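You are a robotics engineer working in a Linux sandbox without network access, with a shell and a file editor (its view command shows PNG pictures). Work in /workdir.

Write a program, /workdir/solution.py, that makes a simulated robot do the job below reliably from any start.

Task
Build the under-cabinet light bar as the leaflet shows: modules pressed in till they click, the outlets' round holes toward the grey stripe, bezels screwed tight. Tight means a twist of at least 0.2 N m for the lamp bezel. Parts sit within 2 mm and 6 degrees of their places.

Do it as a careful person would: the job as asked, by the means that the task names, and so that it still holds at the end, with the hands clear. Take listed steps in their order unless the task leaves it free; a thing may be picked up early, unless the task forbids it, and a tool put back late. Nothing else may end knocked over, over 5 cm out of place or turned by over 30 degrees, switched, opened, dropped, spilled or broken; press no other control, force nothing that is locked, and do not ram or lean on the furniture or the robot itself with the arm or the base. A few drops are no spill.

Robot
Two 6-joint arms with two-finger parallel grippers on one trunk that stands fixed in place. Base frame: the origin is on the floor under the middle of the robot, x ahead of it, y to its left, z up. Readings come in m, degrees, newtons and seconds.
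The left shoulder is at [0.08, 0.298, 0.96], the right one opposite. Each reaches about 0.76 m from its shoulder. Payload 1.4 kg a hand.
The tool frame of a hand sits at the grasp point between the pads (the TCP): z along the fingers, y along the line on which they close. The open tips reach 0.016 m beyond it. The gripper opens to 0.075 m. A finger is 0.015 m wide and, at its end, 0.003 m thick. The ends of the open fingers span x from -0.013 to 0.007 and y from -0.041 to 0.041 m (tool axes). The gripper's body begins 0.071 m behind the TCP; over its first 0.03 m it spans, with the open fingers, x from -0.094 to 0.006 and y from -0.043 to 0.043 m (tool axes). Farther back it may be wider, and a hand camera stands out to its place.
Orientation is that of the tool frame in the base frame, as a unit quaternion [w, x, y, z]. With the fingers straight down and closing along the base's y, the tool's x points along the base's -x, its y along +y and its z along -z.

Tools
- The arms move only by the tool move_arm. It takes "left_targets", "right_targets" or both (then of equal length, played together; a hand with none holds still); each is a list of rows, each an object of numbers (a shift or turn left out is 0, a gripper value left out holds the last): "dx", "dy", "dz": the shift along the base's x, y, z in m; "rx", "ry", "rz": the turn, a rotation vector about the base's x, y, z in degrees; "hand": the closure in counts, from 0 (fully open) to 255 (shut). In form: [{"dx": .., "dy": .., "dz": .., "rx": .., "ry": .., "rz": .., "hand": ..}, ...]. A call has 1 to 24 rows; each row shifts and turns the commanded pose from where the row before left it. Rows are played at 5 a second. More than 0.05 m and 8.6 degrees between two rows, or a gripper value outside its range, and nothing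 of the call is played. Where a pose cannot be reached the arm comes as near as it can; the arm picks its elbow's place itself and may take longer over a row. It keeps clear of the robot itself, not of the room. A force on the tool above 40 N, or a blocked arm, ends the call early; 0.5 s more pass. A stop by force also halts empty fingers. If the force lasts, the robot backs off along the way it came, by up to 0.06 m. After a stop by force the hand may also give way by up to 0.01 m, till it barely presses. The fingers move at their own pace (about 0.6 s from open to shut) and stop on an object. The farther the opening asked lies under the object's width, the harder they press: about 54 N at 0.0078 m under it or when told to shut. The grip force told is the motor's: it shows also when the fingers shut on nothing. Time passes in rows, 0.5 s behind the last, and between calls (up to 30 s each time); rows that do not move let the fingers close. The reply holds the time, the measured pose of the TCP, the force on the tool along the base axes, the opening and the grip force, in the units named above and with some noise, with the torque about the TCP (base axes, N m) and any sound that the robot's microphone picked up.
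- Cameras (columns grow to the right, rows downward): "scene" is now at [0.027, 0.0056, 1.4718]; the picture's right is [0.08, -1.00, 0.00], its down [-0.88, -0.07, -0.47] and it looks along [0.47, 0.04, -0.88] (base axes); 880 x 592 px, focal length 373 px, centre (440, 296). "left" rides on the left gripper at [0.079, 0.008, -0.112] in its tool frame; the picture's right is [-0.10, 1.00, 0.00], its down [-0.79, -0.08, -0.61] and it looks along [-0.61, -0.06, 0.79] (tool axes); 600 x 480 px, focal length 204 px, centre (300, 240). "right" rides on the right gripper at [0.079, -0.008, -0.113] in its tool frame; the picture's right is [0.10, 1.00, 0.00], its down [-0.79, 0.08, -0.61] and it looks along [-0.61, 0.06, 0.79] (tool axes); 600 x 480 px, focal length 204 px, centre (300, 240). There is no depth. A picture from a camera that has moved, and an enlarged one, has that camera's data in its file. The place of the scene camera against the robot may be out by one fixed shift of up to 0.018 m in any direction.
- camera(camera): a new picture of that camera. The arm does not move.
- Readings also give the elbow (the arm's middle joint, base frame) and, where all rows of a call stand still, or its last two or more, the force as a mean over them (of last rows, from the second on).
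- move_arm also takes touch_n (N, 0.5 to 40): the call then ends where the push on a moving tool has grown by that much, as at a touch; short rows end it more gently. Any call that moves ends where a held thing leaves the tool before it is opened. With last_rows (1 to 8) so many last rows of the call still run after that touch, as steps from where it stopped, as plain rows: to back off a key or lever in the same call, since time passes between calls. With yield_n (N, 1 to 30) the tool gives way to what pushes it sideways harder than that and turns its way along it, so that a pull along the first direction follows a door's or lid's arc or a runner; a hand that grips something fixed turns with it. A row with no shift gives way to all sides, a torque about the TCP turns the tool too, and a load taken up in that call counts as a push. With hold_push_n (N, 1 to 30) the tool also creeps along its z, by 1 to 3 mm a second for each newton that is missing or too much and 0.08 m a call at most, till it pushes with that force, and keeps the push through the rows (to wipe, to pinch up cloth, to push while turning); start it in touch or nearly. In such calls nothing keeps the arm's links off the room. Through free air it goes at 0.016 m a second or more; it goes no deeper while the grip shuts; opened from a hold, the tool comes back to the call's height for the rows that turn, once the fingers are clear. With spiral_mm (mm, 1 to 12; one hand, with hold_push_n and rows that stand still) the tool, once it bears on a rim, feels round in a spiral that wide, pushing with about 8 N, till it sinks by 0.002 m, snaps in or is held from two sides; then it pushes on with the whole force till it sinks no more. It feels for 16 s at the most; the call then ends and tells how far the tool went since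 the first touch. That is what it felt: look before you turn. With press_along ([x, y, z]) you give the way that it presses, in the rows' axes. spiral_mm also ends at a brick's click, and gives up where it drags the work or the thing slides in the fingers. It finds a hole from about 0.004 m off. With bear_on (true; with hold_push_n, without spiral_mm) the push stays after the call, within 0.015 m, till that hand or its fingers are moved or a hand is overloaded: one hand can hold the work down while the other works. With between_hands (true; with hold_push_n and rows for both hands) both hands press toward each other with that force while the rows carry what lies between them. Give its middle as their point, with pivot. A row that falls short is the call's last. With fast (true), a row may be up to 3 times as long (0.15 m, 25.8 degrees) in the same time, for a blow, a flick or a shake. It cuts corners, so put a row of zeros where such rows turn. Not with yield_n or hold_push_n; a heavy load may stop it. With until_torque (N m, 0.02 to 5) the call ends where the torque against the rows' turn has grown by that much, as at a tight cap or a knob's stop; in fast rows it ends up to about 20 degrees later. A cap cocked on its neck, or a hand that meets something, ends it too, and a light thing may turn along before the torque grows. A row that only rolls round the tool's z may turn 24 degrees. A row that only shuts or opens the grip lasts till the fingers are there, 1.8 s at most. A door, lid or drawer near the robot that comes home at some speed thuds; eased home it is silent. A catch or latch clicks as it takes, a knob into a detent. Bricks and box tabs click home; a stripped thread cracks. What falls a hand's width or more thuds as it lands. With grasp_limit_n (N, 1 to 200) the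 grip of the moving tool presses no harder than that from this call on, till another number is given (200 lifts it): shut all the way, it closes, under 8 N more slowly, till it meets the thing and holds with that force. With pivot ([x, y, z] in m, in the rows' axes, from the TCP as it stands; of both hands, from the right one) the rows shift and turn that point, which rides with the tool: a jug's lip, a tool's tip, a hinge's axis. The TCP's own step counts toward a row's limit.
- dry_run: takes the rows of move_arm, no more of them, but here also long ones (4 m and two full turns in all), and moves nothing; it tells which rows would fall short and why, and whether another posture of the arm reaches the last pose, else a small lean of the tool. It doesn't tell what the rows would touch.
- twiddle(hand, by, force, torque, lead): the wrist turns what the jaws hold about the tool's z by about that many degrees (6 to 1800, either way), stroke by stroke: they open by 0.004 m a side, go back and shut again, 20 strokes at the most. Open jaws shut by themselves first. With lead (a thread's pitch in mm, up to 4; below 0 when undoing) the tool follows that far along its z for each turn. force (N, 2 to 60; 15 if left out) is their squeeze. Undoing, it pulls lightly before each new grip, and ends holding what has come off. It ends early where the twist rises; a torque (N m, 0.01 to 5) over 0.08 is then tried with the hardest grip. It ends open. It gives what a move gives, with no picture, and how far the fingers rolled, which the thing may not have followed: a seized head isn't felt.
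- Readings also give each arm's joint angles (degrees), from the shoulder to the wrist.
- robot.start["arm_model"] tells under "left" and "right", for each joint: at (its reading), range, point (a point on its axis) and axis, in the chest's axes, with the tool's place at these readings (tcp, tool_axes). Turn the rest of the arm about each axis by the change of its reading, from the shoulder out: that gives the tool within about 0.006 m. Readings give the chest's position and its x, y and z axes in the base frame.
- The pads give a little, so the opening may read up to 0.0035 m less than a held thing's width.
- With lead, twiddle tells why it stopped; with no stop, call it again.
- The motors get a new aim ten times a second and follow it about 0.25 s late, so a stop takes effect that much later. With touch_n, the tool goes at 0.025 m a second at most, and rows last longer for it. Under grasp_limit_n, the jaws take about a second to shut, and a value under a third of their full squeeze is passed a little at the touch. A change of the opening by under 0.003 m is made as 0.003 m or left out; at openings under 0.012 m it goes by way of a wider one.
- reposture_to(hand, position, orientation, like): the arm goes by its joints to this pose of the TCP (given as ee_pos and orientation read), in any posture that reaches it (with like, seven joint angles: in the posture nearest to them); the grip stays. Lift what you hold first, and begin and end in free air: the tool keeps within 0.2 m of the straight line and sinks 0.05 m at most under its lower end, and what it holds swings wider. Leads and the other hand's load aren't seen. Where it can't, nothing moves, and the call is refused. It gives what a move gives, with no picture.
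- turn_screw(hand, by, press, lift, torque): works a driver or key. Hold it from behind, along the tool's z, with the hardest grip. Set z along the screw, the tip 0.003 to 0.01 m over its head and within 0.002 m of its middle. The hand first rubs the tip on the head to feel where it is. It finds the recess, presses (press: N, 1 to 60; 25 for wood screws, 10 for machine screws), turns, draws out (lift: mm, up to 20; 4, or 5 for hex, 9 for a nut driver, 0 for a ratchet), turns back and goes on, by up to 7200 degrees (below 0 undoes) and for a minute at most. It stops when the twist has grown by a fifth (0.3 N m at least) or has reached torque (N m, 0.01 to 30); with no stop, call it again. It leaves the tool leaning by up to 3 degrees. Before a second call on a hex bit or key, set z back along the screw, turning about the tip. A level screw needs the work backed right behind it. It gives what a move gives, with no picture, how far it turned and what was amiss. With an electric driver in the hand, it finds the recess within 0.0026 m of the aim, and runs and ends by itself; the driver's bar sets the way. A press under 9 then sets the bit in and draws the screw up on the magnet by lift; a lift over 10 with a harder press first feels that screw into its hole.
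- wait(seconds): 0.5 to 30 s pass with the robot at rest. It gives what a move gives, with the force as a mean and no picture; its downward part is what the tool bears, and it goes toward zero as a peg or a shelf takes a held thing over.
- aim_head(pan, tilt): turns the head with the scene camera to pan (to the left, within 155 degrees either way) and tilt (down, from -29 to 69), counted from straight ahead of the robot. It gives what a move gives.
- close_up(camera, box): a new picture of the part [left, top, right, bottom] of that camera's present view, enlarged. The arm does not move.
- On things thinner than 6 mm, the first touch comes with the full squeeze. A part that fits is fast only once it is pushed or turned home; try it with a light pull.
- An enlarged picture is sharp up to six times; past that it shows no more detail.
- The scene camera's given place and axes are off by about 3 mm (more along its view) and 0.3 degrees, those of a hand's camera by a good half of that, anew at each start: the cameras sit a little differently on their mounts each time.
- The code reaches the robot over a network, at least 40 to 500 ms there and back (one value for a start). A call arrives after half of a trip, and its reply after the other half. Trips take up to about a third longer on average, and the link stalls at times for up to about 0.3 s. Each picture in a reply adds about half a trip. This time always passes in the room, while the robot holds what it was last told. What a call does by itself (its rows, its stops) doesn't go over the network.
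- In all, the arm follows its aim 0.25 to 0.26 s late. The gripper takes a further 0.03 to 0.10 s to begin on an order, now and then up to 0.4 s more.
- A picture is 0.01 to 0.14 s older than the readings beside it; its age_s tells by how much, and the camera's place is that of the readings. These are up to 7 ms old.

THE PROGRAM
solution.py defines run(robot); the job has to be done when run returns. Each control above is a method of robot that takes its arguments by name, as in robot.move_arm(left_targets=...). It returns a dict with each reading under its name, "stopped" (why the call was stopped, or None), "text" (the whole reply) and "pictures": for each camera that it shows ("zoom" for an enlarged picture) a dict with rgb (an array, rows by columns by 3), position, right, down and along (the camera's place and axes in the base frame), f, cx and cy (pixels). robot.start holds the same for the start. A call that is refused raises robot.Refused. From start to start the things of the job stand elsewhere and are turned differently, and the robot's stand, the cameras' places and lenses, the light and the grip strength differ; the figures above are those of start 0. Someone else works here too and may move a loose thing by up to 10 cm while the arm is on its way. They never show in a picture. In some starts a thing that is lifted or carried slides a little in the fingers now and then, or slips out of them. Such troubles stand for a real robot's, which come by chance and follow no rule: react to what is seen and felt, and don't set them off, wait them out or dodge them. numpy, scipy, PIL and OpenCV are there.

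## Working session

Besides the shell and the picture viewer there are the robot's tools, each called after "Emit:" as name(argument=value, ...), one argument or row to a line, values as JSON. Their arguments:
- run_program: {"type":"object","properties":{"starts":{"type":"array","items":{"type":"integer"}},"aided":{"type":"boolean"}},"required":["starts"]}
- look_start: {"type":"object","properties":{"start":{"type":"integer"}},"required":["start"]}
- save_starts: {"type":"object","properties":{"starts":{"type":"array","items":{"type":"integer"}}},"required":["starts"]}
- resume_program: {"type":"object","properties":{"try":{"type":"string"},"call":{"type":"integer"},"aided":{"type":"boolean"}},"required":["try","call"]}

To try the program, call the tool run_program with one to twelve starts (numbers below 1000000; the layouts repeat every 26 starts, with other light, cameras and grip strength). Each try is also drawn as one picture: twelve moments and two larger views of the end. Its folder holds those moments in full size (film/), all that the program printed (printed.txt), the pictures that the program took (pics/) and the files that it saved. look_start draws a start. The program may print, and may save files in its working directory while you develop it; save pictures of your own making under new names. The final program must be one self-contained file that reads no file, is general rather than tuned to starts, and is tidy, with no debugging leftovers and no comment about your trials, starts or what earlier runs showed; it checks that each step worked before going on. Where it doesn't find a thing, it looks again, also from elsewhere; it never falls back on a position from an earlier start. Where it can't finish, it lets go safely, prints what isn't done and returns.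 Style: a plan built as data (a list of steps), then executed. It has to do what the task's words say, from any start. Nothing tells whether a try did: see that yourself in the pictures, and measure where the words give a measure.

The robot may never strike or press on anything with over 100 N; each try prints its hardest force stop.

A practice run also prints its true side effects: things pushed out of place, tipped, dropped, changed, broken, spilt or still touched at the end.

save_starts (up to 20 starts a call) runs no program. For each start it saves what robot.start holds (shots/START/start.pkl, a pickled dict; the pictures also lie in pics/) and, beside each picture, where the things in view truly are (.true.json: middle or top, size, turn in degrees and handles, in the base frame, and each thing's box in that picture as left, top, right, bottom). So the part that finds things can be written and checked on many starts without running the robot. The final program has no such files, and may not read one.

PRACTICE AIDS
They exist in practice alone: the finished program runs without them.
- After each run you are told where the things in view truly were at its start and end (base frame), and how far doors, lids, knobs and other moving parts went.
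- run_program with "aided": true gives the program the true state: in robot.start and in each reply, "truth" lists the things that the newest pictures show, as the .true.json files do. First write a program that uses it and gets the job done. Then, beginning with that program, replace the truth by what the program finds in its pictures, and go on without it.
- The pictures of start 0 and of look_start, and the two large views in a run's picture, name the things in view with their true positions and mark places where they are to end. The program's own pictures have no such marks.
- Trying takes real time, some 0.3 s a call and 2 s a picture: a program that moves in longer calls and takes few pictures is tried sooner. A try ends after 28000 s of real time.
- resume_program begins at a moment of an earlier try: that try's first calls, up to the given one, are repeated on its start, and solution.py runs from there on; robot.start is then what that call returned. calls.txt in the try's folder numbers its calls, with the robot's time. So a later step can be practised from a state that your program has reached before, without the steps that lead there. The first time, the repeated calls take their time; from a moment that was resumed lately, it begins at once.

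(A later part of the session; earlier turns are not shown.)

```bash
cd /workdir; cat src/d_tracker.py
```

```text
# ---------------------------------------------------------------- where things truly are

ARM_STATE = {"left": 0, "right": 21}
SCENE_STATE, BAR_STATE, PART_STATE = slice(42, 48), slice(48, 51), slice(51, 57)
SHIFT_STATE = {"left": slice(57, 60), "right": slice(60, 63)}
BACKLASH = 0.13
JOINT_SCATTER = 0.17
REACHES = ((2, 1.2, 0.7, 0.5), (6, 4, 3, 2, 1.2, 0.7, 0.5))


def twist(values):
    return frame(values[:3] * MM, rot(values[3:] * DEG))


def fading(side):
    return slice(ARM_STATE[side] + 15, ARM_STATE[side] + 21)


class Tracker:
    """A Kalman filter over the arms' errors, the cameras' mounts, the bar and one part (mm, degrees).

    Each arm has six joint offsets, three sags, six mount errors and six offsets that fade as it moves.
    """

    def __init__(self):
        self.mounts = {}
        self.shape, self.holder, self.nominal = None, None, np.eye(4)
        self.built = BAR
        self.reset()

    def reset(self):
        arm_mean = np.r_[np.zeros(6), 0.4, 0.15, 2.0, np.zeros(12)]
        arm_spread = np.r_[[2.0] * 6, 0.4, 0.4, 1.5, [1.8] * 3, [0.17] * 3, [JOINT_SCATTER] * 6]
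        self.state = np.r_[arm_mean, arm_mean, np.zeros(21)]
        self.cov = np.diag(np.r_[arm_spread, arm_spread, [10] * 3, [0.3] * 3, 30, 30, 5, np.zeros(6), [15] * 6] ** 2)

    def offsets(self, side, q, lag, state=None):
        own = (self.state if state is None else state)[ARM_STATE[side]:]
        a, b, c = np.sin(np.cumsum(q[1:4]) * DEG)
        wrist = 0.12 * c
        elbow = wrist + 0.48 * b
        sag = np.r_[0, own[6:9] * (elbow + 0.77 * a, elbow, wrist), 0, 0]
        return own[:6] + sag + own[15:21] - BACKLASH * lag

    def shift(self, side, state=None):
        return (self.state if state is None else state)[SHIFT_STATE[side]] * MM

    def tool(self, side, q, lag, state=None):
        return shifted(forward(side, q + self.offsets(side, q, lag, state)), self.shift(side, state))

    def camera(self, picture, state=None):
        state = self.state if state is None else state
        if picture.hand is None:
            return picture.read @ twist(state[SCENE_STATE])
        side, (q, lag, _) = picture.camera, picture.hand
        return self.tool(side, q, lag, state) @ self.mount(side, state)

    def mount(self, side, state):
        return self.mounts[side] @ twist(state[ARM_STATE[side] + 9:ARM_STATE[side] + 15])

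    def bar(self, state=None):
        x, y, yaw = (self.state if state is None else state)[BAR_STATE]
        return upright(x * MM, y * MM, BAR_Z, yaw)

    def part(self, state=None):
        """The followed part's pose: in the frame of the hand or the bar that holds it, else in the base frame."""
        return self.nominal @ twist((self.state if state is None else state)[PART_STATE])

    def follow(self, shape, pose, spread, holder=None):
        self.shape, self.holder, self.nominal = shape, holder, pose
        self.state[PART_STATE] = 0
        self.cov[PART_STATE], self.cov[:, PART_STATE] = 0, 0
        self.loosen(PART_STATE, spread)

    def twin(self):
        other = copy.copy(self)
        other.state, other.cov = self.state.copy(), self.cov.copy()
        return other

    def place_bar(self, pose, spread):
        self.state[BAR_STATE] = *pose[:2, 3] / MM, yaw_of(pose)
        self.cov[BAR_STATE], self.cov[:, BAR_STATE] = 0, 0
        self.loosen(BAR_STATE, spread)

    def forget(self):
        self.follow(None, np.eye(4), np.zeros(6))

    def loosen(self, where, spread):
        self.cov[where, where] += np.diag(np.array(spread, float) ** 2)

    def arm_moved(self, side, travel):
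        keep = np.ones(len(self.state))
        where = fading(side)
        keep[where] = np.exp(-(travel + min(3, 10 * travel.max())) / 20)
        self.state *= keep
        self.cov *= np.outer(keep, keep)
        self.loosen(where, JOINT_SCATTER * np.sqrt(1 - keep[where] ** 2))

    def seen(self, picture, what, state=None):
        """Pose of the bar, the part or the hand in the camera's axes."""
        state = self.state if state is None else state
        if what == "hand":
            return inverse(self.mount(picture.camera, state))
        if what == "part" and self.holder in SIDES:
            return inverse(self.mount(self.holder, state)) @ self.part(state)
        pose = inverse(self.camera(picture, state))
        if what == "bar" or self.holder == "bar":
            pose = pose @ self.bar(state)
        return pose if what == "bar" else pose @ self.part(state)

    def _slopes(self, picture, what):
        """How the pose in the camera's axes twists with each entry of the state."""
        back = inverse(self.seen(picture, what))
        slopes = np.zeros((6, len(self.state)))
        start = ARM_STATE.get(picture.camera)
        own = np.r_[SCENE_STATE] if start is None else np.r_[start:start + 21, SHIFT_STATE[picture.camera]]
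        for k in np.r_[own, BAR_STATE, PART_STATE]:
            state = self.state.copy()
            state[k] += 0.01
            change = self.seen(picture, what, state) @ back
            slopes[:, k] = np.r_[change[:3, 3], rotvec(change[:3, :3])] / 0.01
        return slopes

    def edges(self, picture, what):
        bar, blockers = self.seen(picture, "bar"), []
        if picture.hand is not None:
            blockers.append((hand_shape(picture.hand[2]), self.seen(picture, "hand"), 1.2 * MM))
        if what == "part":
            blockers.append((self.built, bar, -0.5 * MM))
            return visible_edges(picture, self.shape, self.seen(picture, "part"), blockers)
        if self.shape is not None and self.holder in (None, "bar", picture.camera):
            blockers.append((self.shape, self.seen(picture, "part"), 1.5 * MM))
        return visible_edges(picture, self.built, bar, blockers)

    def _guesses(self, picture, what, span, rolls, count):
        """States for the best of a grid of shifts across the view, and of rolls about it."""
        edges = self.edges(picture, what)
        if len(edges) < 12:
            return []
        ray = unit(np.median(edges[:, :3], axis=0))
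        middle = ray * np.median(np.linalg.norm(edges[:, :3], axis=1))
        a = unit(np.cross(ray, (0, 1, 0)))
        b = np.cross(ray, a)
        steps = np.linspace(-span, span, 2 * min(25, int(span * picture.f / middle[2] / 1.5) + 1) + 1)
        shifts = (steps[:, None, None] * a + steps[:, None] * b).reshape(-1, 3)
        scores = []
        for roll in rolls:
            rolled, spin = edges.copy(), rot(ray * roll * DEG)
            rolled[:, :3], rolled[:, 3:6] = edges[:, :3] @ spin.T, edges[:, 3:6] @ spin.T
            scores.append(shift_scores(picture, rolled, shifts).reshape(len(steps), -1))
        rows = [np.r_[a, np.cross(middle, a)], np.r_[b, np.cross(middle, b)], np.r_[0, 0, 0, ray]]
        used = 3 if len(rolls) > 1 else 2
        slopes = np.array(rows[:used]) @ self._slopes(picture, what)
        noise = np.diag(np.array([0.1 * MM, 0.1 * MM, 0.5 * DEG])[:used] ** 2)
        gain = self.cov @ slopes.T @ np.linalg.inv(slopes @ self.cov @ slopes.T + noise)
        return [self.state + gain @ np.array([steps[i], steps[j], rolls[k] * DEG])[:used]
                for k, i, j in peaks(np.array(scores), count)]

    def _measure(self, picture, what, reach, slopes):
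        edges = self.edges(picture, what)
        if len(edges) < 12:
            return None
        points = edges[:, :3]
        normals = picture.normals(points, edges[:, 3:6])
        scale = picture.f / points[:, 2]
        reach = max(1.2, reach * MM * float(np.median(scale)))
        offset, strength, glare = picture.trace(points, normals, edges[:, 6], reach)
        push = np.c_[normals, -(normals * points[:, :2]).sum(1) / points[:, 2]] * scale[:, None]
        noise = np.hypot(0.3 + 0.1 * glare, 0.1 * MM * scale)
        weight = edges[:, 7] * (1 - 0.6 * glare * (strength < 0.35))
        return (np.c_[push, np.cross(points, push)] @ slopes, offset, strength, weight, noise, reach)

    def _refine(self, pictures, what, start, reaches):
        """Draws the state onto the pictures' edges. Returns the covariance and the share of edges found."""
        slopes, identity = None, np.eye(len(start))
        for reach in reaches:
            if slopes is None or reach > 1.5:
                slopes = [self._slopes(picture, what) for picture in pictures]
            found = [self._measure(picture, what, reach, slope) for picture, slope in zip(pictures, slopes)]
            found = [measured for measured in found if measured]
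            step = np.zeros(len(start))
            for _ in range(4):
                normal, pull = 0 * identity, 0 * step
                for rows, offset, strength, weight, noise, pixels in found:
                    miss = (offset - rows @ step) / np.maximum(1.5 * noise, 0.4 * pixels)
                    weights = weight * strength ** 2 / (1 + miss ** 2) ** 2 / noise ** 2 / (1 + weight.sum() / 60)
                    normal += rows.T @ (rows * weights[:, None])
                    pull += rows.T @ (weights * offset)
                cov = np.linalg.solve(identity + self.cov @ normal, self.cov)
                step = start - self.state + cov @ (pull - normal @ (start - self.state))
            self.state = self.state + step
        hits = sum(weight @ ((abs(offset - rows @ step) < 2.2 * noise) & (strength > 0.35))
                   for rows, offset, strength, weight, noise, _ in found)
        return (cov + cov.T) / 2, hits / (8 + sum(measured[3].sum() for measured in found))

    def _best_fit(self, pictures, what, span, rolls, enough):
        start = self.state
        guesses = self._guesses(pictures[0], what, span * MM, rolls, 3) if span else []
        best = (0.0, start, self.cov)
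        order = REACHES[::-1] if what == "bar" and len(rolls) > 1 else REACHES
        for reaches, guess in itertools.product(order, guesses[:1] + [start] + guesses[1:]):
            if best[0] > enough + 0.1 * (reaches is order[0]):
                break
            self.state = guess
            cov, share = self._refine(pictures, what, start, reaches)
            if share > best[0]:
                best = (share, self.state, cov)
        return best

    def fit(self, pictures, what, span=0, rolls=(0,), least=0.5, enough=0.65):
        """Fits the bar or the part, first sought up to span (mm) from where it is expected.

        Returns the share of its edges that were found. Under the least share nothing is changed;
        with enough, other guesses aren't tried.
        """
        share, state, cov = self.twin()._best_fit(pictures, what, span, rolls, enough)
        if 0 < share < least and pictures[0].hand is not None:
            looser = self.twin()
            looser.loosen(fading(pictures[0].camera), [2 * JOINT_SCATTER] * 6)
            share, state, cov = looser._best_fit(pictures, what, span, rolls, enough)
        if share >= least:
            self.state, self.cov = state, cov
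        return share
```

```bash
cd /workdir; cat src/a_geometry.py src/e_arm.py
```

```text
"""Builds the under-cabinet light bar with two arms and three cameras."""
import collections
import copy
import functools
import itertools
import math
import re

import cv2
import numpy as np
from scipy import ndimage
from scipy.spatial import ConvexHull
from scipy.spatial.transform import Rotation

MM = 0.001
DEG = math.pi / 180
TABLE_Z = 0.74
BAR_Z = 0.773
SIDES = ("left", "right")


# ---------------------------------------------------------------- poses

def turn(axis, angle):
    """Rotation by an angle in degrees about x (0), y (1) or z (2)."""
    c, s = math.cos(angle * DEG), math.sin(angle * DEG)
    if axis == 0:
        return np.array([[1, 0, 0], [0, c, -s], [0, s, c]])
    if axis == 1:
        return np.array([[c, 0, s], [0, 1, 0], [-s, 0, c]])
    return np.array([[c, -s, 0], [s, c, 0], [0, 0, 1]])


def rot(vector):
    x, y, z = vector
    angle = math.sqrt(x * x + y * y + z * z) + 1e-30
    k = np.array([[0, -z, y], [z, 0, -x], [-y, x, 0]]) / angle
    return np.eye(3) + math.sin(angle) * k + (1 - math.cos(angle)) * k @ k


def rotvec(matrix):
    v = 0.5 * np.array([matrix[2, 1] - matrix[1, 2], matrix[0, 2] - matrix[2, 0], matrix[1, 0] - matrix[0, 1]])
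    sine, cosine = math.sqrt(v @ v), (np.trace(matrix) - 1) / 2
    if cosine < -0.9:
        return Rotation.from_matrix(matrix).as_rotvec()
    return v * math.atan2(sine, cosine) / (sine + 1e-30)


def frame(position=(0, 0, 0), rotation=None):
    pose = np.eye(4)
    pose[:3, 3] = position
    if rotation is not None:
        pose[:3, :3] = rotation
    return pose


def upright(x, y, z, yaw=0.0):
    return frame((x, y, z), turn(2, yaw))


def inverse(pose):
    return frame(-pose[:3, :3].T @ pose[:3, 3], pose[:3, :3].T)


def shifted(pose, shift):
    return frame(pose[:3, 3] + shift, pose[:3, :3])


def raised(pose, height):
    return shifted(pose, (0, 0, height))


def apply(pose, points):
    return np.asarray(points) @ pose[:3, :3].T + pose[:3, 3]


def yaw_of(pose):
    return math.atan2(pose[1, 0] - pose[0, 1], pose[0, 0] + pose[1, 1]) / DEG


def heading_of(direction):
    return math.atan2(direction[1], direction[0]) / DEG


def lean_of(pose):
    return math.acos(min(1.0, max(-1.0, pose[2, 2]))) / DEG


def wrap(angle, period=360):
    return (angle + period / 2) % period - period / 2


def apart(a, b):
    """Distance and angle between two poses."""
    return norm(b[:3, 3] - a[:3, 3]), norm(rotvec(b[:3, :3] @ a[:3, :3].T)) / DEG


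def norm(vector):
    return float(np.linalg.norm(vector))


def unit(vectors):
    return vectors / (np.linalg.norm(vectors, axis=-1, keepdims=True) + 1e-12)


def attitude(heading, tilt, bank=0.0):
    """Fingers down, leaning toward the heading by tilt; bank lifts one end of the closing line."""
    return turn(2, heading) @ turn(0, bank) @ turn(1, -tilt) @ np.diag([-1.0, 1.0, -1.0])


# ---------------------------------------------------------------- kinematics

ARM_BASE = {"left": np.array([0.06, 0.3, 0.96]), "right": np.array([0.06, -0.3, 0.96])}
SHOULDER, UPPER_ARM, FOREARM, WRIST = 0.02, 0.264, 0.2522, 0.074
HAND = np.array([0.044, 0.0, 0.1663])
JOINT_LOW = np.array([-120, -80, 0, -72, -86, -116])
JOINT_HIGH = np.array([120, 114, 155, 99, 86, 116])


def forward(side, q):
    """Tool pose for swing, shoulder, elbow, wrist pitch, wrist yaw and roll in degrees."""
    a, b, c = q[1] * DEG, (q[1] + q[2]) * DEG, (q[1] + q[2] + q[3]) * DEG
    out = SHOULDER + UPPER_ARM * math.sin(a) + FOREARM * math.sin(b) + WRIST * math.sin(c)
    up = UPPER_ARM * math.cos(a) + FOREARM * math.cos(b) + WRIST * math.cos(c)
    swing = turn(2, q[0])
    rotation = swing @ turn(1, c / DEG) @ turn(0, q[4]) @ turn(2, q[5])
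    return frame(ARM_BASE[side] + swing @ (out, 0, up) + rotation @ HAND, rotation)


def solve(side, rotations, positions, bend=0.0):
    """Joint angles and spare reach for one or many tool poses; the elbow keeps at least this bend."""
    w = positions - rotations @ HAND - ARM_BASE[side]
    swing = np.arctan2(w[..., 1], w[..., 0])
    cs, sn = np.cos(swing)[..., None], np.sin(swing)[..., None]
    ahead = cs * rotations[..., 0, :] + sn * rotations[..., 1, :]
    across = cs * rotations[..., 1, :] - sn * rotations[..., 0, :]
    pitch = np.arctan2(ahead[..., 2], rotations[..., 2, 2]) % (2 * np.pi)
    out = np.hypot(w[..., 0], w[..., 1]) - SHOULDER - WRIST * np.sin(pitch)
    up = w[..., 2] - WRIST * np.cos(pitch)
    span = np.hypot(out, up)
    cosine = (span ** 2 - UPPER_ARM ** 2 - FOREARM ** 2) / (2 * UPPER_ARM * FOREARM)
    elbow = np.arccos(np.clip(cosine, -1, math.cos(bend * DEG)))
    shoulder = np.arctan2(out, up) - np.arctan2(FOREARM * np.sin(elbow), UPPER_ARM + FOREARM * np.cos(elbow))
    q = np.stack([swing, shoulder, elbow, pitch - shoulder - elbow, np.arcsin(np.clip(-across[..., 2], -1, 1)),
                  np.arctan2(across[..., 0], across[..., 1])], -1)
    return q / DEG, UPPER_ARM + FOREARM - span


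def joints(side, pose, bend=0.0):
    return solve(side, pose[:3, :3], pose[:3, 3], bend)[0]


def outward(side, pose):
    """The level direction from an arm's base to a place."""
    return unit((pose[:3, 3] - ARM_BASE[side]) * (1, 1, 0))


def jacobian(side, q, point):
    """Shift of a point of the tool (m) and the tool's turn, for a radian of each joint."""
    pose = forward(side, q)
    columns = []
    for nudge in 0.01 * np.eye(6):
        moved = forward(side, q + nudge)
        columns.append(np.r_[apply(moved, point) - apply(pose, point), rotvec(moved[:3, :3] @ pose[:3, :3].T)])
    return np.array(columns).T / (0.01 * DEG)
# ---------------------------------------------------------------- arms

FRICTION = np.array([0.36, 1.4, 0.7, 0.68, 0.66, 0.58])
STIFFNESS = np.array([80, 80, 80, 10, 10, 10]) * DEG
PARK_JOINTS = {"left": np.array([55.0, 10, 90, 75, 0, 0]), "right": np.array([-55.0, 10, 90, 75, 0, 0])}
LEAST_BEND = 18.0
OPEN = 75 * MM
DOWN = np.array([0, 0, -1.0])


class Trouble(Exception):
    """Something didn't go as it should."""


def read_pose(reply, side):
    w, x, y, z = reply[side + "_orientation"]
    return frame(reply[side + "_ee_pos"], Rotation.from_quat([x, y, z, w]).as_matrix())


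def counts(gap):
    return float(np.clip(255 * (1 - gap / OPEN), 0, 255))


class Arm:
    """Moves one arm to true poses, leading each joint by its friction."""

    def __init__(self, robot, tracker, side):
        self.robot, self.tracker, self.side = robot, tracker, side
        self.q = joints(side, read_pose(robot.start, side))
        self.aim, self.lag = self.q.copy(), np.zeros(6)
        self.friction = FRICTION.copy()
        self.doubt = np.array([np.diag([0.5, (0.3 * friction) ** 2]) for friction in FRICTION])
        self.reply, self.gap, self.clicks = robot.start, robot.start[side + "_finger_gap"], 0
        model, eye = robot.start["arm_model"][side], Picture(side, robot.start["pictures"][side])
        chest = frame(robot.start["chest position"], np.array(robot.start["chest axes"]).T)
        u, _, vt = np.linalg.svd(np.array(model["tool_axes"]).T)
        tracker.mounts[side] = inverse(chest @ frame(model["tcp"], u @ vt)) @ eye.read

    def pose(self):
        return self.tracker.tool(self.side, self.q, self.lag)

    def view(self):
        """A stand-in for a picture taken now, to tell where things would show."""
        return View(self.side, (self.q, self.lag, self.gap))

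    def wanted(self, pose):
        """The joint readings at which the tool truly has this pose."""
        true = joints(self.side, pose, LEAST_BEND)
        return true - self.tracker.offsets(self.side, true, self.lag)

    def note(self, reply):
        q = joints(self.side, read_pose(reply, self.side))
        self.tracker.arm_moved(self.side, np.maximum(abs(q - self.q) - 0.1, 0))
        self.q, self.reply, self.gap = q, reply, reply[self.side + "_finger_gap"]
        self.clicks += bool(re.search(r"heard:.*(snap|click)", reply["text"]))
        if reply["stopped"]:
            self.restart()

    def restart(self):
        """After a stop the robot aims at where the tool is."""
        self.aim = self.q.copy()
        self.doubt[:, 0, 0] += 2

    def line(self, pose, start=None, step=25 * MM):
        """Joint readings along a straight way."""
        start = self.pose() if start is None else start
        shift, spin = pose[:3, 3] - start[:3, 3], rotvec(pose[:3, :3] @ start[:3, :3].T)
        n = max(1, math.ceil(norm(shift) / step), math.ceil(norm(spin) / (5 * DEG)))
        return [self.wanted(frame(start[:3, 3] + shift * k / n, rot(spin * k / n) @ start[:3, :3]))
                for k in range(1, n + 1)]

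    def sweep(self, goal, start=None, pace=1.0):
        """Joint readings along a way on which all joints turn evenly."""
        start = self.q if start is None else start
        n = 1
        while True:
            path = [start + (goal - start) * k / n for k in range(n + 1)]
            longest = max(self._steps(a, b) for a, b in zip(path, path[1:])) / pace
            if longest <= 1:
                return path[1:]
            n = math.ceil(n * longest)

    def _steps(self, a, b):
        distance, angle = apart(forward(self.side, a), forward(self.side, b))
        return max(distance / 0.045, angle / 8)

    def strain(self, q, point, force):
        """How far the soft joints' aim must lie beyond them for a point of the tool to push so."""
        return jacobian(self.side, q, point)[:3].T @ force / STIFFNESS

    def rows(self, path, point=(0, 0, 0), force=(0, 0, 0)):
        """Rows for a way of joint readings; the commanded pose is taken to follow them."""
        rows, last = [], self.q
        for q in path:
            moving = np.clip(abs(q - last) / 0.15, 0, 1)
            self.lag = self.lag + moving * (np.sign(q - last) - self.lag)
            rows += self.rows_to(q + self.lag * self.friction + (self.strain(q, point, force) if any(force) else 0))
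            last = q
        return rows

    def rows_to(self, aim):
        rows = []
        for q in self.sweep(aim, self.aim):
            a, b = forward(self.side, self.aim), forward(self.side, q)
            values = np.r_[b[:3, 3] - a[:3, 3], rotvec(b[:3, :3] @ a[:3, :3].T) / DEG]
            rows.append(dict(zip(("dx", "dy", "dz", "rx", "ry", "rz"), map(float, values))))
            self.aim = q.copy()
        return rows

    def play(self, rows, may_stop=False, **options):
        """Plays rows and tells whether all of them ran."""
        for first in range(0, len(rows), 24):
            self.note(self.robot.move_arm(**{self.side + "_targets": rows[first:first + 24]}, **options))
            if self.reply["stopped"] and may_stop:
                return False
            if self.reply["stopped"]:
                raise Trouble(f"the {self.side} arm was stopped: {self.reply['stopped']}")
        return True

    def follow(self, path, rest=3):
        """Goes a way through free air."""
        start = self.q
        before = (self.q, self.aim, self.lag)  #D
        self.play(self.rows(path) + [{}] * rest)
        moves(self, before, path, rest)  #D
        if rest > 1:
            self.learn(start, path[-1])

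    def learn(self, start, goal):
        """Where the joints came to rest tells of their true aim and their friction."""
        error = self.q - goal
        if apart(forward(self.side, self.q), forward(self.side, goal))[0] > 0.03:
            self.restart()
            raise Trouble(f"the {self.side} arm didn't get where it was sent")
        self.doubt[:, 0, 0] += 0.02 + np.minimum(abs(self.q - start) / 120, 0.4)
        self.doubt[:, 1, 1] += (0.03 * FRICTION) ** 2
        sliding = ((self.q - start) * self.lag > 0.3) | (error * self.lag < -0.15)
        for k in np.flatnonzero(sliding & (abs(self.lag) > 0.9)):
            slope = np.array([1, -self.lag[k]])
            gain = self.doubt[k] @ slope / (slope @ self.doubt[k] @ slope + 0.1)
            self.doubt[k] -= np.outer(gain, slope @ self.doubt[k])
            self.aim[k], self.friction[k] = (self.aim[k], self.friction[k]) + gain * np.clip(error[k], -2, 2)
        self.friction = np.clip(self.friction, 0.3 * FRICTION, 2 * FRICTION)

    def go(self, pose, step=25 * MM, rest=3):
        self.follow(self.line(pose, step=step), rest)

    def rise(self, height, step=10 * MM):
        self.go(raised(self.pose(), height), step, rest=2)

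    def bear(self, keys, point, rest=1, **options):
        """Goes through pairs of a pose and the force with which a point of the tool is to push there."""
        rows = []
        self.lag[1] = 1
        for pose, force in keys:
            q = self.wanted(pose)
            rows += self.rows_to(q + self.lag * self.friction * (1, 1, 1, 0, 0, 0) + self.strain(q, point, force))
        return self.play(rows + [{}] * rest, **options)

    def firm_push(self, pose, point, force):
        """The straightest push with this downward force that the soft joints can give, if there is one."""
        q, away = self.wanted(pose), outward(self.side, pose)
        for slant in np.arange(0, 0.46, 0.05):
            push = force * (DOWN + slant * away)
            distance, angle = apart(forward(self.side, q), forward(self.side, q + self.strain(q, point, push)))
            if distance < 0.122 and angle < 18:
                return push
        return None

    def relax(self):
        """Stops pushing, and stays."""
        self.play(self.rows_to(self.q + np.clip(self.aim - self.q, -0.5 * self.friction, 0.5 * self.friction)) + [{}])

    def spread(self, gap):
        if abs(gap - self.gap) > 1.5 * MM:
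            self.play([{"hand": counts(gap)}])

    def shut(self, force):
        self.play([{"hand": 255}, {}], grasp_limit_n=force)

    def picture(self, around=None, radius=None):
        """The hand camera's whole view, or an enlarged one round a point in the camera's axes."""
        if around is None:
            data = self.robot.camera(camera=self.side)["pictures"][self.side]
        else:
            whole = self.robot.start["pictures"][self.side]
            size = np.array(np.shape(whole["rgb"])[1::-1])
            middle = np.array([whole["cx"], whole["cy"]]) + whole["f"] * around[:2] / around[2]
            half = size / size[1] * np.clip(whole["f"] * radius / around[2], size[1] / 12, size[1] / 2.2)
            middle = np.clip(middle, half + 0.01, size - half - 0.01)
            data = enlarge(self.robot, self.side, middle - half, middle + half)
        picture = Picture(self.side, data)
        q = joints(self.side, picture.read @ inverse(self.tracker.mounts[self.side]))
        picture.hand = (q, self.lag.copy(), self.gap)
        return picture


def enlarge(robot, camera, low, high):
    return robot.close_up(camera=camera, box=[float(v) for v in (*low, *high)])["pictures"]["zoom"]


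def move_both(left, right, left_path, right_path):
    starts = left.q, right.q
    rows = [left.rows(left_path), right.rows(right_path)]
    count = max(map(len, rows)) + 3
    rows = [own + [{}] * (count - len(own)) for own in rows]
    for first in range(0, count, 24):
        reply = left.robot.move_arm(left_targets=rows[0][first:first + 24], right_targets=rows[1][first:first + 24])
        left.note(reply)
        right.note(reply)
        if reply["stopped"]:
            raise Trouble(f"the arms were stopped: {reply['stopped']}")
    left.learn(starts[0], left_path[-1])
    right.learn(starts[1], right_path[-1])
```

```bash
cd /workdir; cat src/g_planner.py src/h_bench.py
```

```text
# ---------------------------------------------------------------- choosing grasps

GRID = 2 * MM
GRID_CORNER, GRID_SIZE = np.array([-0.1, -0.8]), (520, 800)
PLATFORM_X, PLATFORM_Z = 0.17, 0.905
TIP, PAD = np.array([7, 0, 15.5]) * MM, np.array([0.5, 0, 9]) * MM
PINCH_HEIGHT = {"lamp": 9, "reflector": 3.5, "lens": 5, "bezel": 22, "outlet": 24, "usb": 24, "switch": 24,
                "cover": 20, **{form: SHAPES[form].pinch / MM - 9 for form in FALLS}}
LOWEST_PINCH = {"lamp": 6, **dict.fromkeys(MODULES, 20.5)}
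OPENING = {"lamp": 54, "reflector": 54, "lens": 54, "bezel": 72, "outlet": 56, "usb": 56, "switch": 56, "cover": 36,
           **{form: min(72, np.ptp(SHAPES[form].corners[:, 1]) / MM + 20) for form in FALLS}}
ONE_WAY = ("cover", *FALLS)
SYMMETRY = {"lamp": 36, "reflector": 36, "lens": 36, "bezel": 36, "outlet": 1, "usb": 2, "switch": 2, "cover": 1}
TILTS = np.arange(-12, 61, 3.0)
LEAN = 7.0
NOWHERE, DETOUR = 1000.0, 7.0

# In mm over its seat, a part enters at height, comes to rest at floor and counts as in from inside on,
# if it seems to be no farther aside than this. It is tipped about an edge at reach from its middle,
# and dipped in so far back.
Entry = collections.namedtuple("Entry", "height floor inside aside reach back")
ENTRIES = {"cover": Entry(24, 12, 17, 4, -20, 10), "lamp": Entry(5.8, 0, 5, 2.5, 19, 3.5),
           "reflector": Entry(4.1, 0, 2.4, 2.5, -9, 2.5), "lens": Entry(5, 0, 5.5, 3.5, 0, 0),
           "bezel": Entry(36, 6, 8.5, 2.5, 0, 0), **dict.fromkeys(MODULES, Entry(21.2, 0, 4.5, 6, 22, 5))}
Step = collections.namedtuple("Step", "name kind seat place secure base", defaults=[None])
Grasp = collections.namedtuple("Grasp", "cost side opening heading tilt bank")


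def finger_points(gap):
    half = gap / MM / 2
    outline = [(7.2, 15.5, 2.8), (1, 15.5, 2.8), (-6, 15.5, 2.8), (7.4, 8, 4.3), (-11, 8, 4.3), (7.5, -2, 6),
               (-19, -2, 6), (7.6, -12, 8), (-26, -12, 8), (8, -26, 14), (-36, -26, 14), (8, -42, 21), (-48, -42, 21),
               (8.5, -60, 29), (-60, -60, 29)]
    return np.array([(x, side * (half + y), z) for side in (-1, 1) for x, z, thick in outline
                     for y in (0, thick)]) * MM


def body_points(side):
    """The gripper's body, the camera and its boom in the tool frame."""
    view, up = np.array([-0.61, 0, 0.79]), np.array([0.79, 0, 0.61])
    camera = np.array([79, 8 if side == "left" else -8, -112]) - 12 * view
    cube = [camera + a * view + b * up + (0, c, 0) for a, b, c in itertools.product((-13, 0, 13), repeat=3)]
    boom = np.linspace(camera + 6 * up, (0, 0, -150), 6)
    body = list(itertools.product((-94, -45, 9), (-48, -24, 0, 24, 48), (-71, -101)))
    return np.vstack([cube, boom, body]) * MM


def reach_cost(side, poses):
    q, spare = solve(side, poses[:, :3, :3], poses[:, :3, 3])
    slack = np.minimum(q - JOINT_LOW, JOINT_HIGH - q)[:, [0, 1, 3, 4, 5]].min(1)
    return (NOWHERE * ((spare < 7 * MM) | (slack < 7)) + np.interp(spare / MM, (7, 10, 16, 26), (7, 2.5, 0.8, 0))
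            + np.clip(1 - slack / 25, 0, 1) * 2 + (q[:, 5] / 100) ** 2)


class Room:
    """The height of everything on the table, to keep the hands off it."""

    def __init__(self, clutter, things, shunned=()):
        x, y = GRID_CORNER[:, None, None] + GRID * np.indices(GRID_SIZE)
        pixels = np.dstack([AREA_Y[1] - y, AREA_X[1] - x]).astype(np.float32) * MAP_SCALE
        self.top = cv2.remap(clutter, pixels, None, cv2.INTER_NEAREST, borderMode=cv2.BORDER_REPLICATE)
        self.top += np.float32(TABLE_Z)
        self.top[x < PLATFORM_X] = PLATFORM_Z
        hulls = [apply(pose, hull) for shape, pose in things for hull in shape.hulls]
        for hull in sorted(hulls, key=lambda corners: corners[:, 2].max()):
            outline = cv2.convexHull(np.rint(16 * (hull[:, 1::-1] - GRID_CORNER[::-1]) / GRID).astype(np.int32))
            cv2.fillConvexPoly(self.top, outline, float(hull[:, 2].max()), shift=4)
        self.shunned, self._widened = shunned, {}

    def height(self, points, margin):
        """The greatest height within the margin (mm) round each point."""
        if margin not in self._widened:
            disc = cv2.getStructuringElement(cv2.MORPH_ELLIPSE, (2 * round(margin * MM / GRID) + 1,) * 2)
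            self._widened[margin] = cv2.dilate(self.top, disc)
        cells = np.clip(np.rint((points[..., :2] - GRID_CORNER) / GRID).astype(int), 0, np.array(GRID_SIZE) - 1)
        return self._widened[margin][cells[..., 0], cells[..., 1]]

    def headroom(self, poses, points, margin):
        """For each tool pose, how far the lowest of its points stays above things."""
        world = points @ poses[:, :3, :3].transpose(0, 2, 1) + poses[:, None, :3, 3]
        return (world[..., 2] - self.height(world, margin)).min(1)

    def cost(self, side, poses, gap):
        """How awkward tool poses are: by reach, joint limits, nearness to things, and earlier trouble there."""
        cost = reach_cost(side, poses)
        within = cost < NOWHERE
        poses, fingers, body = poses[within], finger_points(gap), body_points(side)
        tight = self.headroom(poses, body, 6) / MM
        near = NOWHERE * ((tight < 2) | (self.headroom(poses, fingers, 0) < 1 * MM))
        near += np.clip(1 - tight / 15, 0, 1) * 4 + np.clip(1 - self.headroom(poses, body, 20) / 0.02, 0, 1) * 1.5
        for margin, price in ((2, 3), (4, 1), (8, 0.5)):
            near += price * (self.headroom(poses, fingers, margin) < 0)
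        for pose in self.shunned:
            alike = np.einsum("nij,ij->n", poses[:, :3, :3], pose[:3, :3]) > 1 + 2 * math.cos(15 * DEG)
            near += 2 * (alike & (abs(poses[:, :3, 3] - pose[:3, 3]) < (0.03, 0.03, 0.08)).all(1))
        cost[within] += near
        return cost

    def open_spots(self, bar, count):
        """Places before the housing with the most bare table round them."""
        room = ndimage.distance_transform_edt(self.top < TABLE_Z + 1 * MM) * GRID
        x, y = GRID_CORNER[:, None, None] + GRID * np.indices(GRID_SIZE)
        worth = np.minimum(room, 0.075) - 0.08 * np.hypot(x - 0.39, y)
        worth[(x < 0.29) | (x > bar[0, 3]) | (abs(y - bar[1, 3]) > 0.26) | (room < 0.036)] = -1
        spots = []
        while len(spots) < count and worth.max() > -1:
            best = np.unravel_index(worth.argmax(), worth.shape)
            spots.append((x[best], y[best], room[best]))
            worth[np.hypot(x - x[best], y - y[best]) < 0.035] = -1
        return spots


def tipped(pivot, toward, angle):
    """The motion that tips things about a point so that their side in that direction goes down."""
    rotation = rot(np.cross((0, 0, 1), toward) * angle * DEG)
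    return frame(pivot - rotation @ pivot, rotation)


def width_of(form, heading):
    """A part's width between fingers whose heading is given in the part's axes."""
    return np.ptp(SHAPES[form].corners[:, int(abs(wrap(heading, 180)) < 45 or form in ONE_WAY)]) - 1.4 * MM * ("bezel" in form)


def skew_of(form, heading):
    """By how much the fingers are turned against a part's faces."""
    return 0 * heading if form in ROUND else wrap(heading, 180 if form in ONE_WAY else 90)


def grasp_pose(form, heading, tilt, bank=0.0):
    """The tool's pose in a part's axes."""
    rotation = attitude(heading, tilt, bank)
    if form in FALLS:
        return frame((0, 0, SHAPES[form].pinch) - rotation @ PAD, rotation)
    short = 7 * np.clip(1 - tilt / 45, 0.1, 1)
    height = PINCH_HEIGHT[form] + (0.3 * max(0, tilt - 35) if form == "bezel" else 0)
    return frame(turn(2, heading) @ (-short * MM, 0, height * MM) - rotation @ TIP, rotation)


@functools.lru_cache(None)
def square_grasps(form):
    """Headings, tilts and tool poses of the grasps that leave a part as it stands."""
    step = 10 if form in ROUND else 180 if form in ONE_WAY else 90
    tilts = np.arange(-48, 61, 2.0) if form in FALLS else TILTS
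    angles = np.array(list(itertools.product(np.arange(0.0, 360, step), tilts)))
    return angles, np.array([grasp_pose(form, *pair) for pair in angles])


@functools.lru_cache(None)
def skewed_grasps(form):
    """Grasps that reach farther but twist or tilt the part, with what that costs."""
    steepest = {"cover": 35, "reflector": 10, "lens": 10}.get(form, 15)
    angles = np.array([(heading, tilt, bank) for heading in np.arange(0, 360, 7.5) for tilt in TILTS[TILTS > 15]
                       for bank in np.linspace(-steepest, steepest, 11) if abs(skew_of(form, heading)) < 55])
    poses = np.array([grasp_pose(form, *three) for three in angles])
    fingers = finger_points(OPENING[form] * MM if form in ROUND else OPEN)
    fingers = np.vstack([fingers, (fingers[:-2] + fingers[2:])[fingers[:-2, 1] * fingers[2:, 1] > 0] / 2])
    up = np.array([turn(2, heading) @ turn(0, bank)[:, 2] for heading, _, bank in angles])
    points = fingers @ poses[:, :3, :3].transpose(0, 2, 1) + poses[:, None, :3, 3]
    depth = np.max([SHAPES[form].depth(points + back * MM * up[:, None]).max(1) for back in (0, 8, 16, 24)], 0)
    twist, tilt = (35, 14) if form == "cover" else (22, 7)
    price = 1 + (skew_of(form, angles[:, 0]) / twist) ** 2 + (angles[:, 2] / tilt) ** 2
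    free = depth < -3 * MM
    return angles[free], poses[free], (price + np.clip(depth / MM + 6, 0, None))[free]


def mount_costs(room, side, step, bar, poses):
    """How awkward it is to fit a step's part with the tool at these poses in the part's axes."""
    seat = raised(bar @ step.seat, 13 * MM if step.kind == "cover" else 0)
    width = 42 * MM if step.kind in MODULES else width_of(step.kind, 0)
    cost = room.cost(side, seat @ poses, width + (0 if step.kind in MODULES else 6 * MM))
    entry = ENTRIES[step.kind]
    rim, hover = (raised(bar @ step.seat, (entry.height + up) * MM) for up in (0, 10))
    hover = tipped(hover[:3, 3], outward(side, seat), LEAN * np.sign(entry.reach)) @ hover
    cost = np.max([cost, reach_cost(side, rim @ poses), reach_cost(side, hover @ poses)], 0)
    spare = np.min([solve(side, way[:, :3, :3], way[:, :3, 3])[1] for way in (rim @ poses, hover @ poses)], 0)
    cost += np.interp(spare / MM, (12, 20, 32, 45), (3, 1.5, 0.5, 0))
    tilt = np.arccos(-poses[:, 2, 2].clip(-1, 1)) / DEG
    return cost + ((tilt - 12) / 18) ** 2 + NOWHERE * (tilt > 46)


def turn_costs(room, side, form, bar, poses):
    """Places to set a fallen part down turned, with their costs for each tool pose in the part's axes."""
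    shape, tipping = SHAPES[form], frame(rotation=turn(1, -FALLS[form].angle))
    corners = apply(tipping, shape.corners)
    landing = shifted(tipping, -np.r_[apply(tipping, shape.middle)[:2], corners[:, 2].min()])
    places = np.array([upright(x, y, TABLE_Z, yaw) @ landing
                       for x, y, _ in room.open_spots(bar, 8) for yaw in range(0, 360, 15)]).reshape(-1, 4, 4)
    costs = np.full((len(places), len(poses)), NOWHERE)
    for k in np.flatnonzero((landing @ poses)[:, 2, 2] < -0.4):
        costs[:, k] = room.cost(side, places @ poses[k], OPENING[form] * MM)
    for margin, price in ((6, NOWHERE), (20, 2)):
        costs += price * (room.headroom(places, shape.corners, margin) < -1 * MM)[:, None]
    return costs, places


def onward_costs(room, step, form, bar):
    """For each arm and square grasp, the cost of turning a fallen part, or of fitting an upright one."""
    _, poses = square_grasps(form)
    if form in FALLS:
        return {side: turn_costs(room, side, form, bar, poses)[0].min(0, initial=NOWHERE) for side in SIDES}
    folds = SYMMETRY[form]
    return {side: np.tile(mount_costs(room, side, step, bar, poses).reshape(folds, -1).min(0), folds)
            for side in SIDES}


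def detour_cost(form, onward):
    """From what cost on it is better to set a part down and take it anew than to go on with it."""
    return 3 * DETOUR if form in FALLS else np.clip(min(map(np.min, onward.values())) + 4, DETOUR, 3 * DETOUR)


def choose_grasp(room, form, pose, onward):
    """The best grasp of a part; onward gives what would follow each square grasp, if not a detour."""
    angles, poses = square_grasps(form)
    openings = [(OPENING[form] * MM, 0), ((OPENING[form] - 7) * MM, 2.5)]
    found, easiest, detour = [], NOWHERE, detour_cost(form, onward)
    for side, (opening, narrow) in itertools.product(SIDES, openings):
        cost = room.cost(side, pose @ poses, opening) + narrow
        easiest = min(easiest, cost.min())
        cost += np.minimum(onward[side], detour + (angles[:, 1] / 30) ** 2)
        found.append(Grasp(cost.min(), side, opening, *angles[cost.argmin()], 0.0))
    if easiest > 4:
        angles, poses, price = skewed_grasps(form)
        for side, (opening, narrow) in itertools.product(SIDES, openings if form in ROUND else [(OPEN, 0)]):
            cost = room.cost(side, pose @ poses, opening) + narrow + price + detour + (angles[:, 1] / 30) ** 2
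            found.append(Grasp(cost.min(), side, opening, *angles[cost.argmin()]))
    return min(found)


def choose_spot(room, bar, side, form, held, onward, lean):
    """Where and how turned to set a held part down, so that it can be taken up and fitted.

    The part may lean by so many degrees, to let the fingers point down more steeply.
    """
    _, poses = square_grasps(form)
    usable = {arm: onward[arm] < NOWHERE for arm in SIDES}
    corners, tipping = SHAPES[form].corners, tipped(np.zeros(3), unit(held[2, :3] * (1, 1, 0) + 1e-9), lean)
    landing = raised(tipping, max(0, -apply(tipping, corners)[:, 2].min()))
    tool = landing @ inverse(held)
    tool = raised(tool, max(0, 1.5 * MM - apply(tool, finger_points(OPENING[form] * MM))[:, 2].min()))
    best = (3 * NOWHERE, None)
    for x, y, free in room.open_spots(bar, 14):
        places = np.array([upright(x, y, TABLE_Z, yaw) for yaw in range(0, 360, 10)])
        cost = room.cost(side, places @ tool, OPENING[form] * MM)
        cost += np.clip((0.065 if form == "cover" else 0.05) - free, 0, 1) * 150
        cost += 2 * NOWHERE * (room.headroom(places, corners, 6) < -1 * MM)
        again = None
        for k in np.argsort(cost):
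            if cost[k] >= best[0]:
                break
            if again is None or form not in ROUND:
                again = min((room.cost(arm, places[k] @ poses[usable[arm]], OPENING[form] * MM)
                             + onward[arm][usable[arm]]).min(initial=40) for arm in SIDES)
            if cost[k] + again < best[0]:
                best = (cost[k] + again, places[k] @ landing)
    return best


def any_spot(room, bar, side, form, held):
    """A pose in which the held part or the fingers touch the table, however the part may then lie."""
    x, y, _ = (room.open_spots(bar, 1) or [(0.35, bar[1, 3], 0)])[0]
    tool = frame(rotation=attitude(heading_of(outward(side, upright(x, y, 0))), 15))
    lowest = apply(tool, np.vstack([apply(held, SHAPES[form].corners), TIP]))[:, 2].min()
    return shifted(tool @ held, (x, y, TABLE_Z - lowest))


def choose_drag(room, form, pose):
    """Cost, arm, pose of the shut fingers on a far part's top, and the shift that brings the part nearer."""
    corners = SHAPES[form].corners
    radius = np.ptp(corners[corners[:, 2] > height_of(form) - 0.1 * MM, :2], axis=0).min() / 2
    options = []
    for side, beyond in itertools.product(SIDES, (1.2, 0.8, 0.4, 0)):
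        away = outward(side, pose)
        rotations = [attitude(heading_of(away) + turned, tilt, bank) for turned in range(-60, 61, 6)
                     for tilt in range(24, 61, 4) for bank in range(-66, 67, 6)]
        touch = pose[:3, 3] + beyond * radius * away + (0, 0, height_of(form))
        poses = np.array([frame(touch - rotation @ TIP, rotation) for rotation in rotations])
        costs = room.cost(side, poses, 0) + 6 * (1.2 - beyond)
        for turned, length in itertools.product((0, -25, 25, -50, 50), (0.035, 0.02)):
            shift = turn(2, turned) @ away * -length
            places = np.array([shifted(pose, shift * share) for share in (0.5, 1)])
            blocked = room.headroom(places, corners, 8).min() < -1 * MM
            cost = room.cost(side, shifted(poses[costs.argmin()], shift)[None], 0)[0] + NOWHERE * blocked
            options.append((costs.min() + cost + abs(turned) / 10 - 200 * length, side, poses[costs.argmin()], shift))
    return min(options, key=lambda option: option[0])


def choose_stroke(room, side, kind, place, opening):
    """Headings, clockwise, and the tilt for the longest easy stroke round a part."""
    headings = heading_of(outward(side, place)) - yaw_of(place) + np.arange(90, -91, -6)
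    options = []
    for tilt in np.arange(0, 43, 3):
        poses = np.array([place @ grasp_pose(kind, heading, tilt) for heading in headings])
        costs = room.cost(side, poses, opening)
        for count in range(5, 19):
            worst = np.lib.stride_tricks.sliding_window_view(costs, count).max(1)
            first = worst.argmin()
            options.append((worst[first] + 70 / count + (tilt / 25) ** 2, tilt, first, count))
    _, tilt, first, count = min(options)
    return headings[first:first + count], tilt
# ---------------------------------------------------------------- keeping track of the table

CALIBRATION_VIEWS = [(0.45, 0.16, 0.88, -10, 15), (0.56, 0.16, 0.88, -20, 38), (0.50, 0.18, 0.87, 40, 15),
                     (0.47, 0.20, 0.87, -85, 20), (0.36, 0.17, 0.87, -30, 25), (0.46, 0.16, 0.86, -20, 0)]
HIGH_VIEWS = [(0.42, 0.2, 0.9, -15, 0), (0.52, 0.2, 0.95, -15, 18)]
HEAD_AIMS = [(0, 56), (10, 50), (-10, 62)]
TILES = list(itertools.product([(0.5, 0.84), (0.18, 0.53)], [(0.15, 0.58), (-0.2, 0.2), (-0.58, -0.15)]))
NUDGED = (1.5, 1.5, 0.3)
FOUND, CLEAR, HOUSING_FOUND = 0.42, 0.62, 0.56
CLEARANCE, UNSEEN = 28 * MM, 25 * MM


def mirrored(side, x, y, z, heading, tilt):
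    """A tool pose that is given for the left arm, for either arm."""
    sign = 1 if side == "left" else -1
    return frame((x, y * sign, z), attitude(heading * sign, tilt))


class Bench:
    """Knows what lies where, and moves the hands about above it."""

    def __init__(self, robot):
        self.robot, self.tracker = robot, Tracker()
        self.arms = {side: Arm(robot, self.tracker, side) for side in SIDES}
        self.arm, self.calibrated = self.arms[SIDES[0]], False
        self.needed, self.parts, self.missed = collections.Counter(), [], []
        self.clutter, self.leaflet, self.mishaps = None, None, []

    def things(self, without=None):
        loose = [(SHAPES[part.form], part.pose) for part in self.parts if part is not without]
        return [(self.tracker.built, self.tracker.bar()), (LEAFLET, self.leaflet), *loose]

    def room(self, without=None, more=()):
        return Room(self.clutter, [*self.things(without), *more], self.mishaps)

    def calibrate(self):
        """Finds the housing and uses it to learn the arms' and cameras' errors."""
        tracker, arms = self.tracker, list(self.arms.values())
        move_both(*arms, *(arm.sweep(PARK_JOINTS[arm.side]) for arm in arms))
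        for pan, tilt in HEAD_AIMS:
            self.robot.aim_head(pan=pan, tilt=tilt)
            picture = self.head_picture()
            tracker.place_bar(find_bar(overhead([picture], picture.read), BAR), (30, 30, 5))
            if tracker.fit([picture], "bar", 6) >= 0.5:
                break
        else:
            raise Trouble("the housing isn't to be seen")
        fitted = collections.Counter()
        for view in CALIBRATION_VIEWS:
            move_both(*arms, *(arm.sweep(arm.wanted(mirrored(arm.side, *view))) for arm in arms))
            for arm in arms:
                span, rolls = [(40, np.arange(-8, 9, 2)), (25, np.arange(-6, 7, 2)), (20, (0,)), (10, (0,))][
                    min(3, fitted[arm.side])]
                fitted[arm.side] += tracker.fit([arm.picture()], "bar", span, rolls, least=0.6) >= 0.6
        move_both(*arms, *(arm.sweep(PARK_JOINTS[arm.side]) for arm in arms))
        log("calibrated", dict(fitted), tracker.state[BAR_STATE], tracker.state[SCENE_STATE])  #D
        if min(fitted[side] for side in SIDES) < 3:
            tracker.reset()
            raise Trouble("the hand cameras don't make out the housing")
        self.calibrated = True

    def head_picture(self):
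        return Picture("scene", self.robot.camera(camera="scene")["pictures"]["scene"])

    def head_view(self):
        """The table as the head sees it, in detail. The housing's place is brought up to date."""
        tracker, whole = self.tracker, self.head_picture()
        pictures, eye = [whole], tracker.camera(whole)
        for xs, ys in TILES:
            corners = whole.project(apply(inverse(eye), list(itertools.product(xs, ys, (TABLE_Z, BAR_Z)))))
            low, high = (np.clip(corner, 0, whole.size).round() for corner in (corners.min(0), corners.max(0)))
            pictures.append(Picture("scene", enlarge(self.robot, "scene", low, high)))
        view, fresh = overhead(pictures, eye), tracker.twin()
        fresh.place_bar(find_bar(view, tracker.built, round(yaw_of(tracker.bar()))), (8, 8, 1.5))
        tracker.loosen(BAR_STATE, (3, 3, 0.7))
        shares = fresh.fit(pictures, "bar", 14), tracker.fit(pictures, "bar", 14)
        log("head: bar %.2f %.2f" % shares, fresh.state[BAR_STATE], tracker.state[BAR_STATE])  #D
        if shares[0] > shares[1] + 0.03:
            tracker.state, tracker.cov = fresh.state, fresh.cov
        if tracker.built is BAR:
            tracker.state[BAR_STATE][2] = yaw_by_stripe(view, tracker.bar())
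        return view

    def hand_views(self):
        """Stretches of the table as the hand cameras see them from high up."""
        for view, side in itertools.product(HIGH_VIEWS, SIDES):
            arm = self.call_up(side)
            self.travel(arm, mirrored(side, *view))
            whole = arm.picture()
            self.tracker.fit([whole], "bar", 14, least=0.7)
            boxes = [(whole.size * (left, 0), whole.size * (left + 0.5, 0.5)) for left in (0.05, 0.45)]
            yield overhead([Picture(side, enlarge(self.robot, side, *box)) for box in boxes], self.tracker.camera(whole))

    def misses(self, part):
        """How often such a part was sought in vain at this place."""
        return sum(other.kind == part.kind and other.near(part, 12 * MM) for other in self.missed)

    def lacking(self):
        return self.needed - collections.Counter(part.kind for part in self.parts if self.misses(part) < 2)

    def note_parts(self, found):
        """Adds the new ones among the parts found, as far as they are needed."""
        known = self.parts + [part for part in found if not any(part.near(other, 28 * MM) for other in self.parts)]
        known.sort(key=lambda part: (self.misses(part), not part.checked))
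        self.parts = [part for kind, count in self.needed.items()
                      for part in [other for other in known if other.kind == kind][:count]]
        log("survey", len(found), *["%s(%d,%d)%s" % (p.form, *p.pose[:2, 3] * 1000, "" if p.sure else "?" if p.checked else "!") for p in self.parts])  #D

    def note_strays(self, view):
        """Seeks what is still lacking as having fallen, near where the last trouble was."""
        self.parts = [part for part in self.parts if self.misses(part) < 2]
        for kind in self.lacking():
            strays = find_strays(view, kind, self.things(), (self.mishaps or [self.tracker.bar()])[-1][:2, 3])
            self.note_parts([part for part in strays if self.misses(part) < 2][:1])

    def survey(self):
        """Looks for all parts that are still to be fitted: with the head, and if need be with the hands."""
        for arm in self.arms.values():
            self.park(arm)
        self.tracker.forget()
        view = self.head_view()
        bar = self.tracker.bar()
        found = find_parts(view, bar)
        for part in found:
            part.checked = self.clutter is None or any(old.checked and old.near(part, 12 * MM) for old in self.parts)
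        self.parts, self.leaflet = [part for part in self.parts if not part.standing], find_leaflet(view, bar)
        self.note_parts(found)
        self.note_strays(view)
        self.clutter = find_clutter(view, bar, found + self.parts)
        keep(view.rgb, "survey")  #D
        views = self.hand_views()
        while self.lacking() and (view := next(views, None)):
            keep(view.rgb, "survey")  #D
            self.note_parts(find_parts(view, self.tracker.bar()))
            self.note_strays(view)

    def travel(self, arm, goal):
        """Goes up as far as is needed to clear things, across, and straight down to the goal."""
        tracker, room, start = self.tracker, self.room(), arm.pose()
        if norm((goal - start)[:2, 3]) > 60 * MM:
            room.top = room.top.clip(TABLE_Z + UNSEEN)
        points, loaded = [finger_points(arm.gap), body_points(arm.side)], tracker.holder == arm.side
        if loaded:
            points += [apply(tracker.part(), hull) for hull in tracker.shape.hulls]
        for level in np.arange(min(start[2, 3], goal[2, 3], 0.96), 0.97, 0.012):
            ends = raised(start, max(0, level - start[2, 3])), raised(goal, max(8 * MM, level - goal[2, 3]))
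            way = np.linspace(*(joints(arm.side, pose, LEAST_BEND) for pose in ends), 60)
            if room.headroom(np.array([forward(arm.side, q) for q in way]), np.vstack(points), 12).min() > CLEARANCE:
                break
        if level > start[2, 3] + 2 * MM:
            arm.go(ends[0], 15 * MM, rest=2)
        arm.follow(arm.sweep(arm.wanted(ends[1]), arm.wanted(ends[0]), pace=0.5 if loaded else 0.8), rest=2)
        arm.follow(arm.line(goal, ends[1], 10 * MM))

    def park(self, arm):
        if abs(arm.q - PARK_JOINTS[arm.side]).max() > 8:
            self.travel(arm, forward(arm.side, PARK_JOINTS[arm.side]))

    def call_up(self, side):
        """One arm, with the other one out of its way."""
        self.park(self.arms[SIDES[side == SIDES[0]]])
        self.arm = self.arms[side]
        return self.arm

    def find_housing(self, pictures, spot):
        """Fits the housing near its known place; a fit that is far off at a spot in view must be clearly better."""
        tracker, far = self.tracker, self.tracker.twin()
        share = tracker.fit(pictures, "bar", 8, least=HOUSING_FOUND)
        if tracker.holder and 0.05 < share < 0.78:
            far.loosen(BAR_STATE, (4, 4, 1))
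            other = far.fit(pictures, "bar", 22, (-4, -2, 0, 2, 4), HOUSING_FOUND, max(0.65, share + 0.06))
            jump = norm(apply(far.seen(pictures[0], "bar") @ inverse(tracker.seen(pictures[0], "bar")), spot) - spot)
            log("  far %.2f %.2f jump %.1f" % (share, other, jump * 1000))  #D
            if other > share + np.interp(jump / MM, (0, 10), (0.01, 0.06)):
                tracker.state, tracker.cov, share = far.state, far.cov, other
        return share

    def look(self, arm, span, wide=False, rolls=(0,)):
        """Fits the followed part, and in a wide look the housing too.

        Returns the enlarged picture and the shares of the part's and the housing's edges that were found.
        """
        tracker, corners = self.tracker, self.tracker.shape.corners
        pictures = [arm.picture()] if wide else []
        middle = apply(tracker.seen(arm.view(), "part"), corners.mean(0))
        pictures.append(arm.picture(middle, 0.05 if wide else np.ptp(corners, axis=0).max() / 2 + (10 + span) * MM))
        housing = self.find_housing(pictures, middle) if wide else 0.0
        share = tracker.fit(pictures[-1:], "part", span, rolls, least=FOUND)
        shown(tracker, pictures, share, housing, wide)  #D
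        return pictures[-1], share, housing

    def viewpoints(self, place, axis=None):
        """Arms and poses that show a place from several sides; an axis is one to look along."""
        room, options = self.room(), []
        for side, back in itertools.product(SIDES, (0.0, 0.05, 0.1, 0.15, 0.2)):
            away, mount = outward(side, place), self.tracker.mounts[side]
            angles = list(itertools.product(heading_of(away) + np.arange(-75, 76, 15), (5, 20, 35, 50)))
            poses = np.array([frame(place[:3, 3] - back * away + (0, 0, 0.09), attitude(*pair)) for pair in angles])
            rays, seen = unit(place[:3, 3] - (poses @ mount)[:, :3, 3]), (np.linalg.inv(poses) @ place)[:, :3, 3]
            costs = room.cost(side, poses, OPEN) + 20 * back - (0 if axis is None else 8 * abs(rays @ axis))
            costs += 6 * hand_shape(OPEN).hides(seen, mount[:3, 3], 6 * MM) + 3 * (np.array(angles)[:, 1] > 40)
            options += [(cost, side, pose, ray) for cost, pose, ray in zip(costs, poses, rays) if cost < 20]
        options.sort(key=lambda option: option[0])
        while options:
            _, side, pose, ray = options[0]
            yield side, pose
            options = [option for option in options if option[3] @ ray < 0.9]
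```

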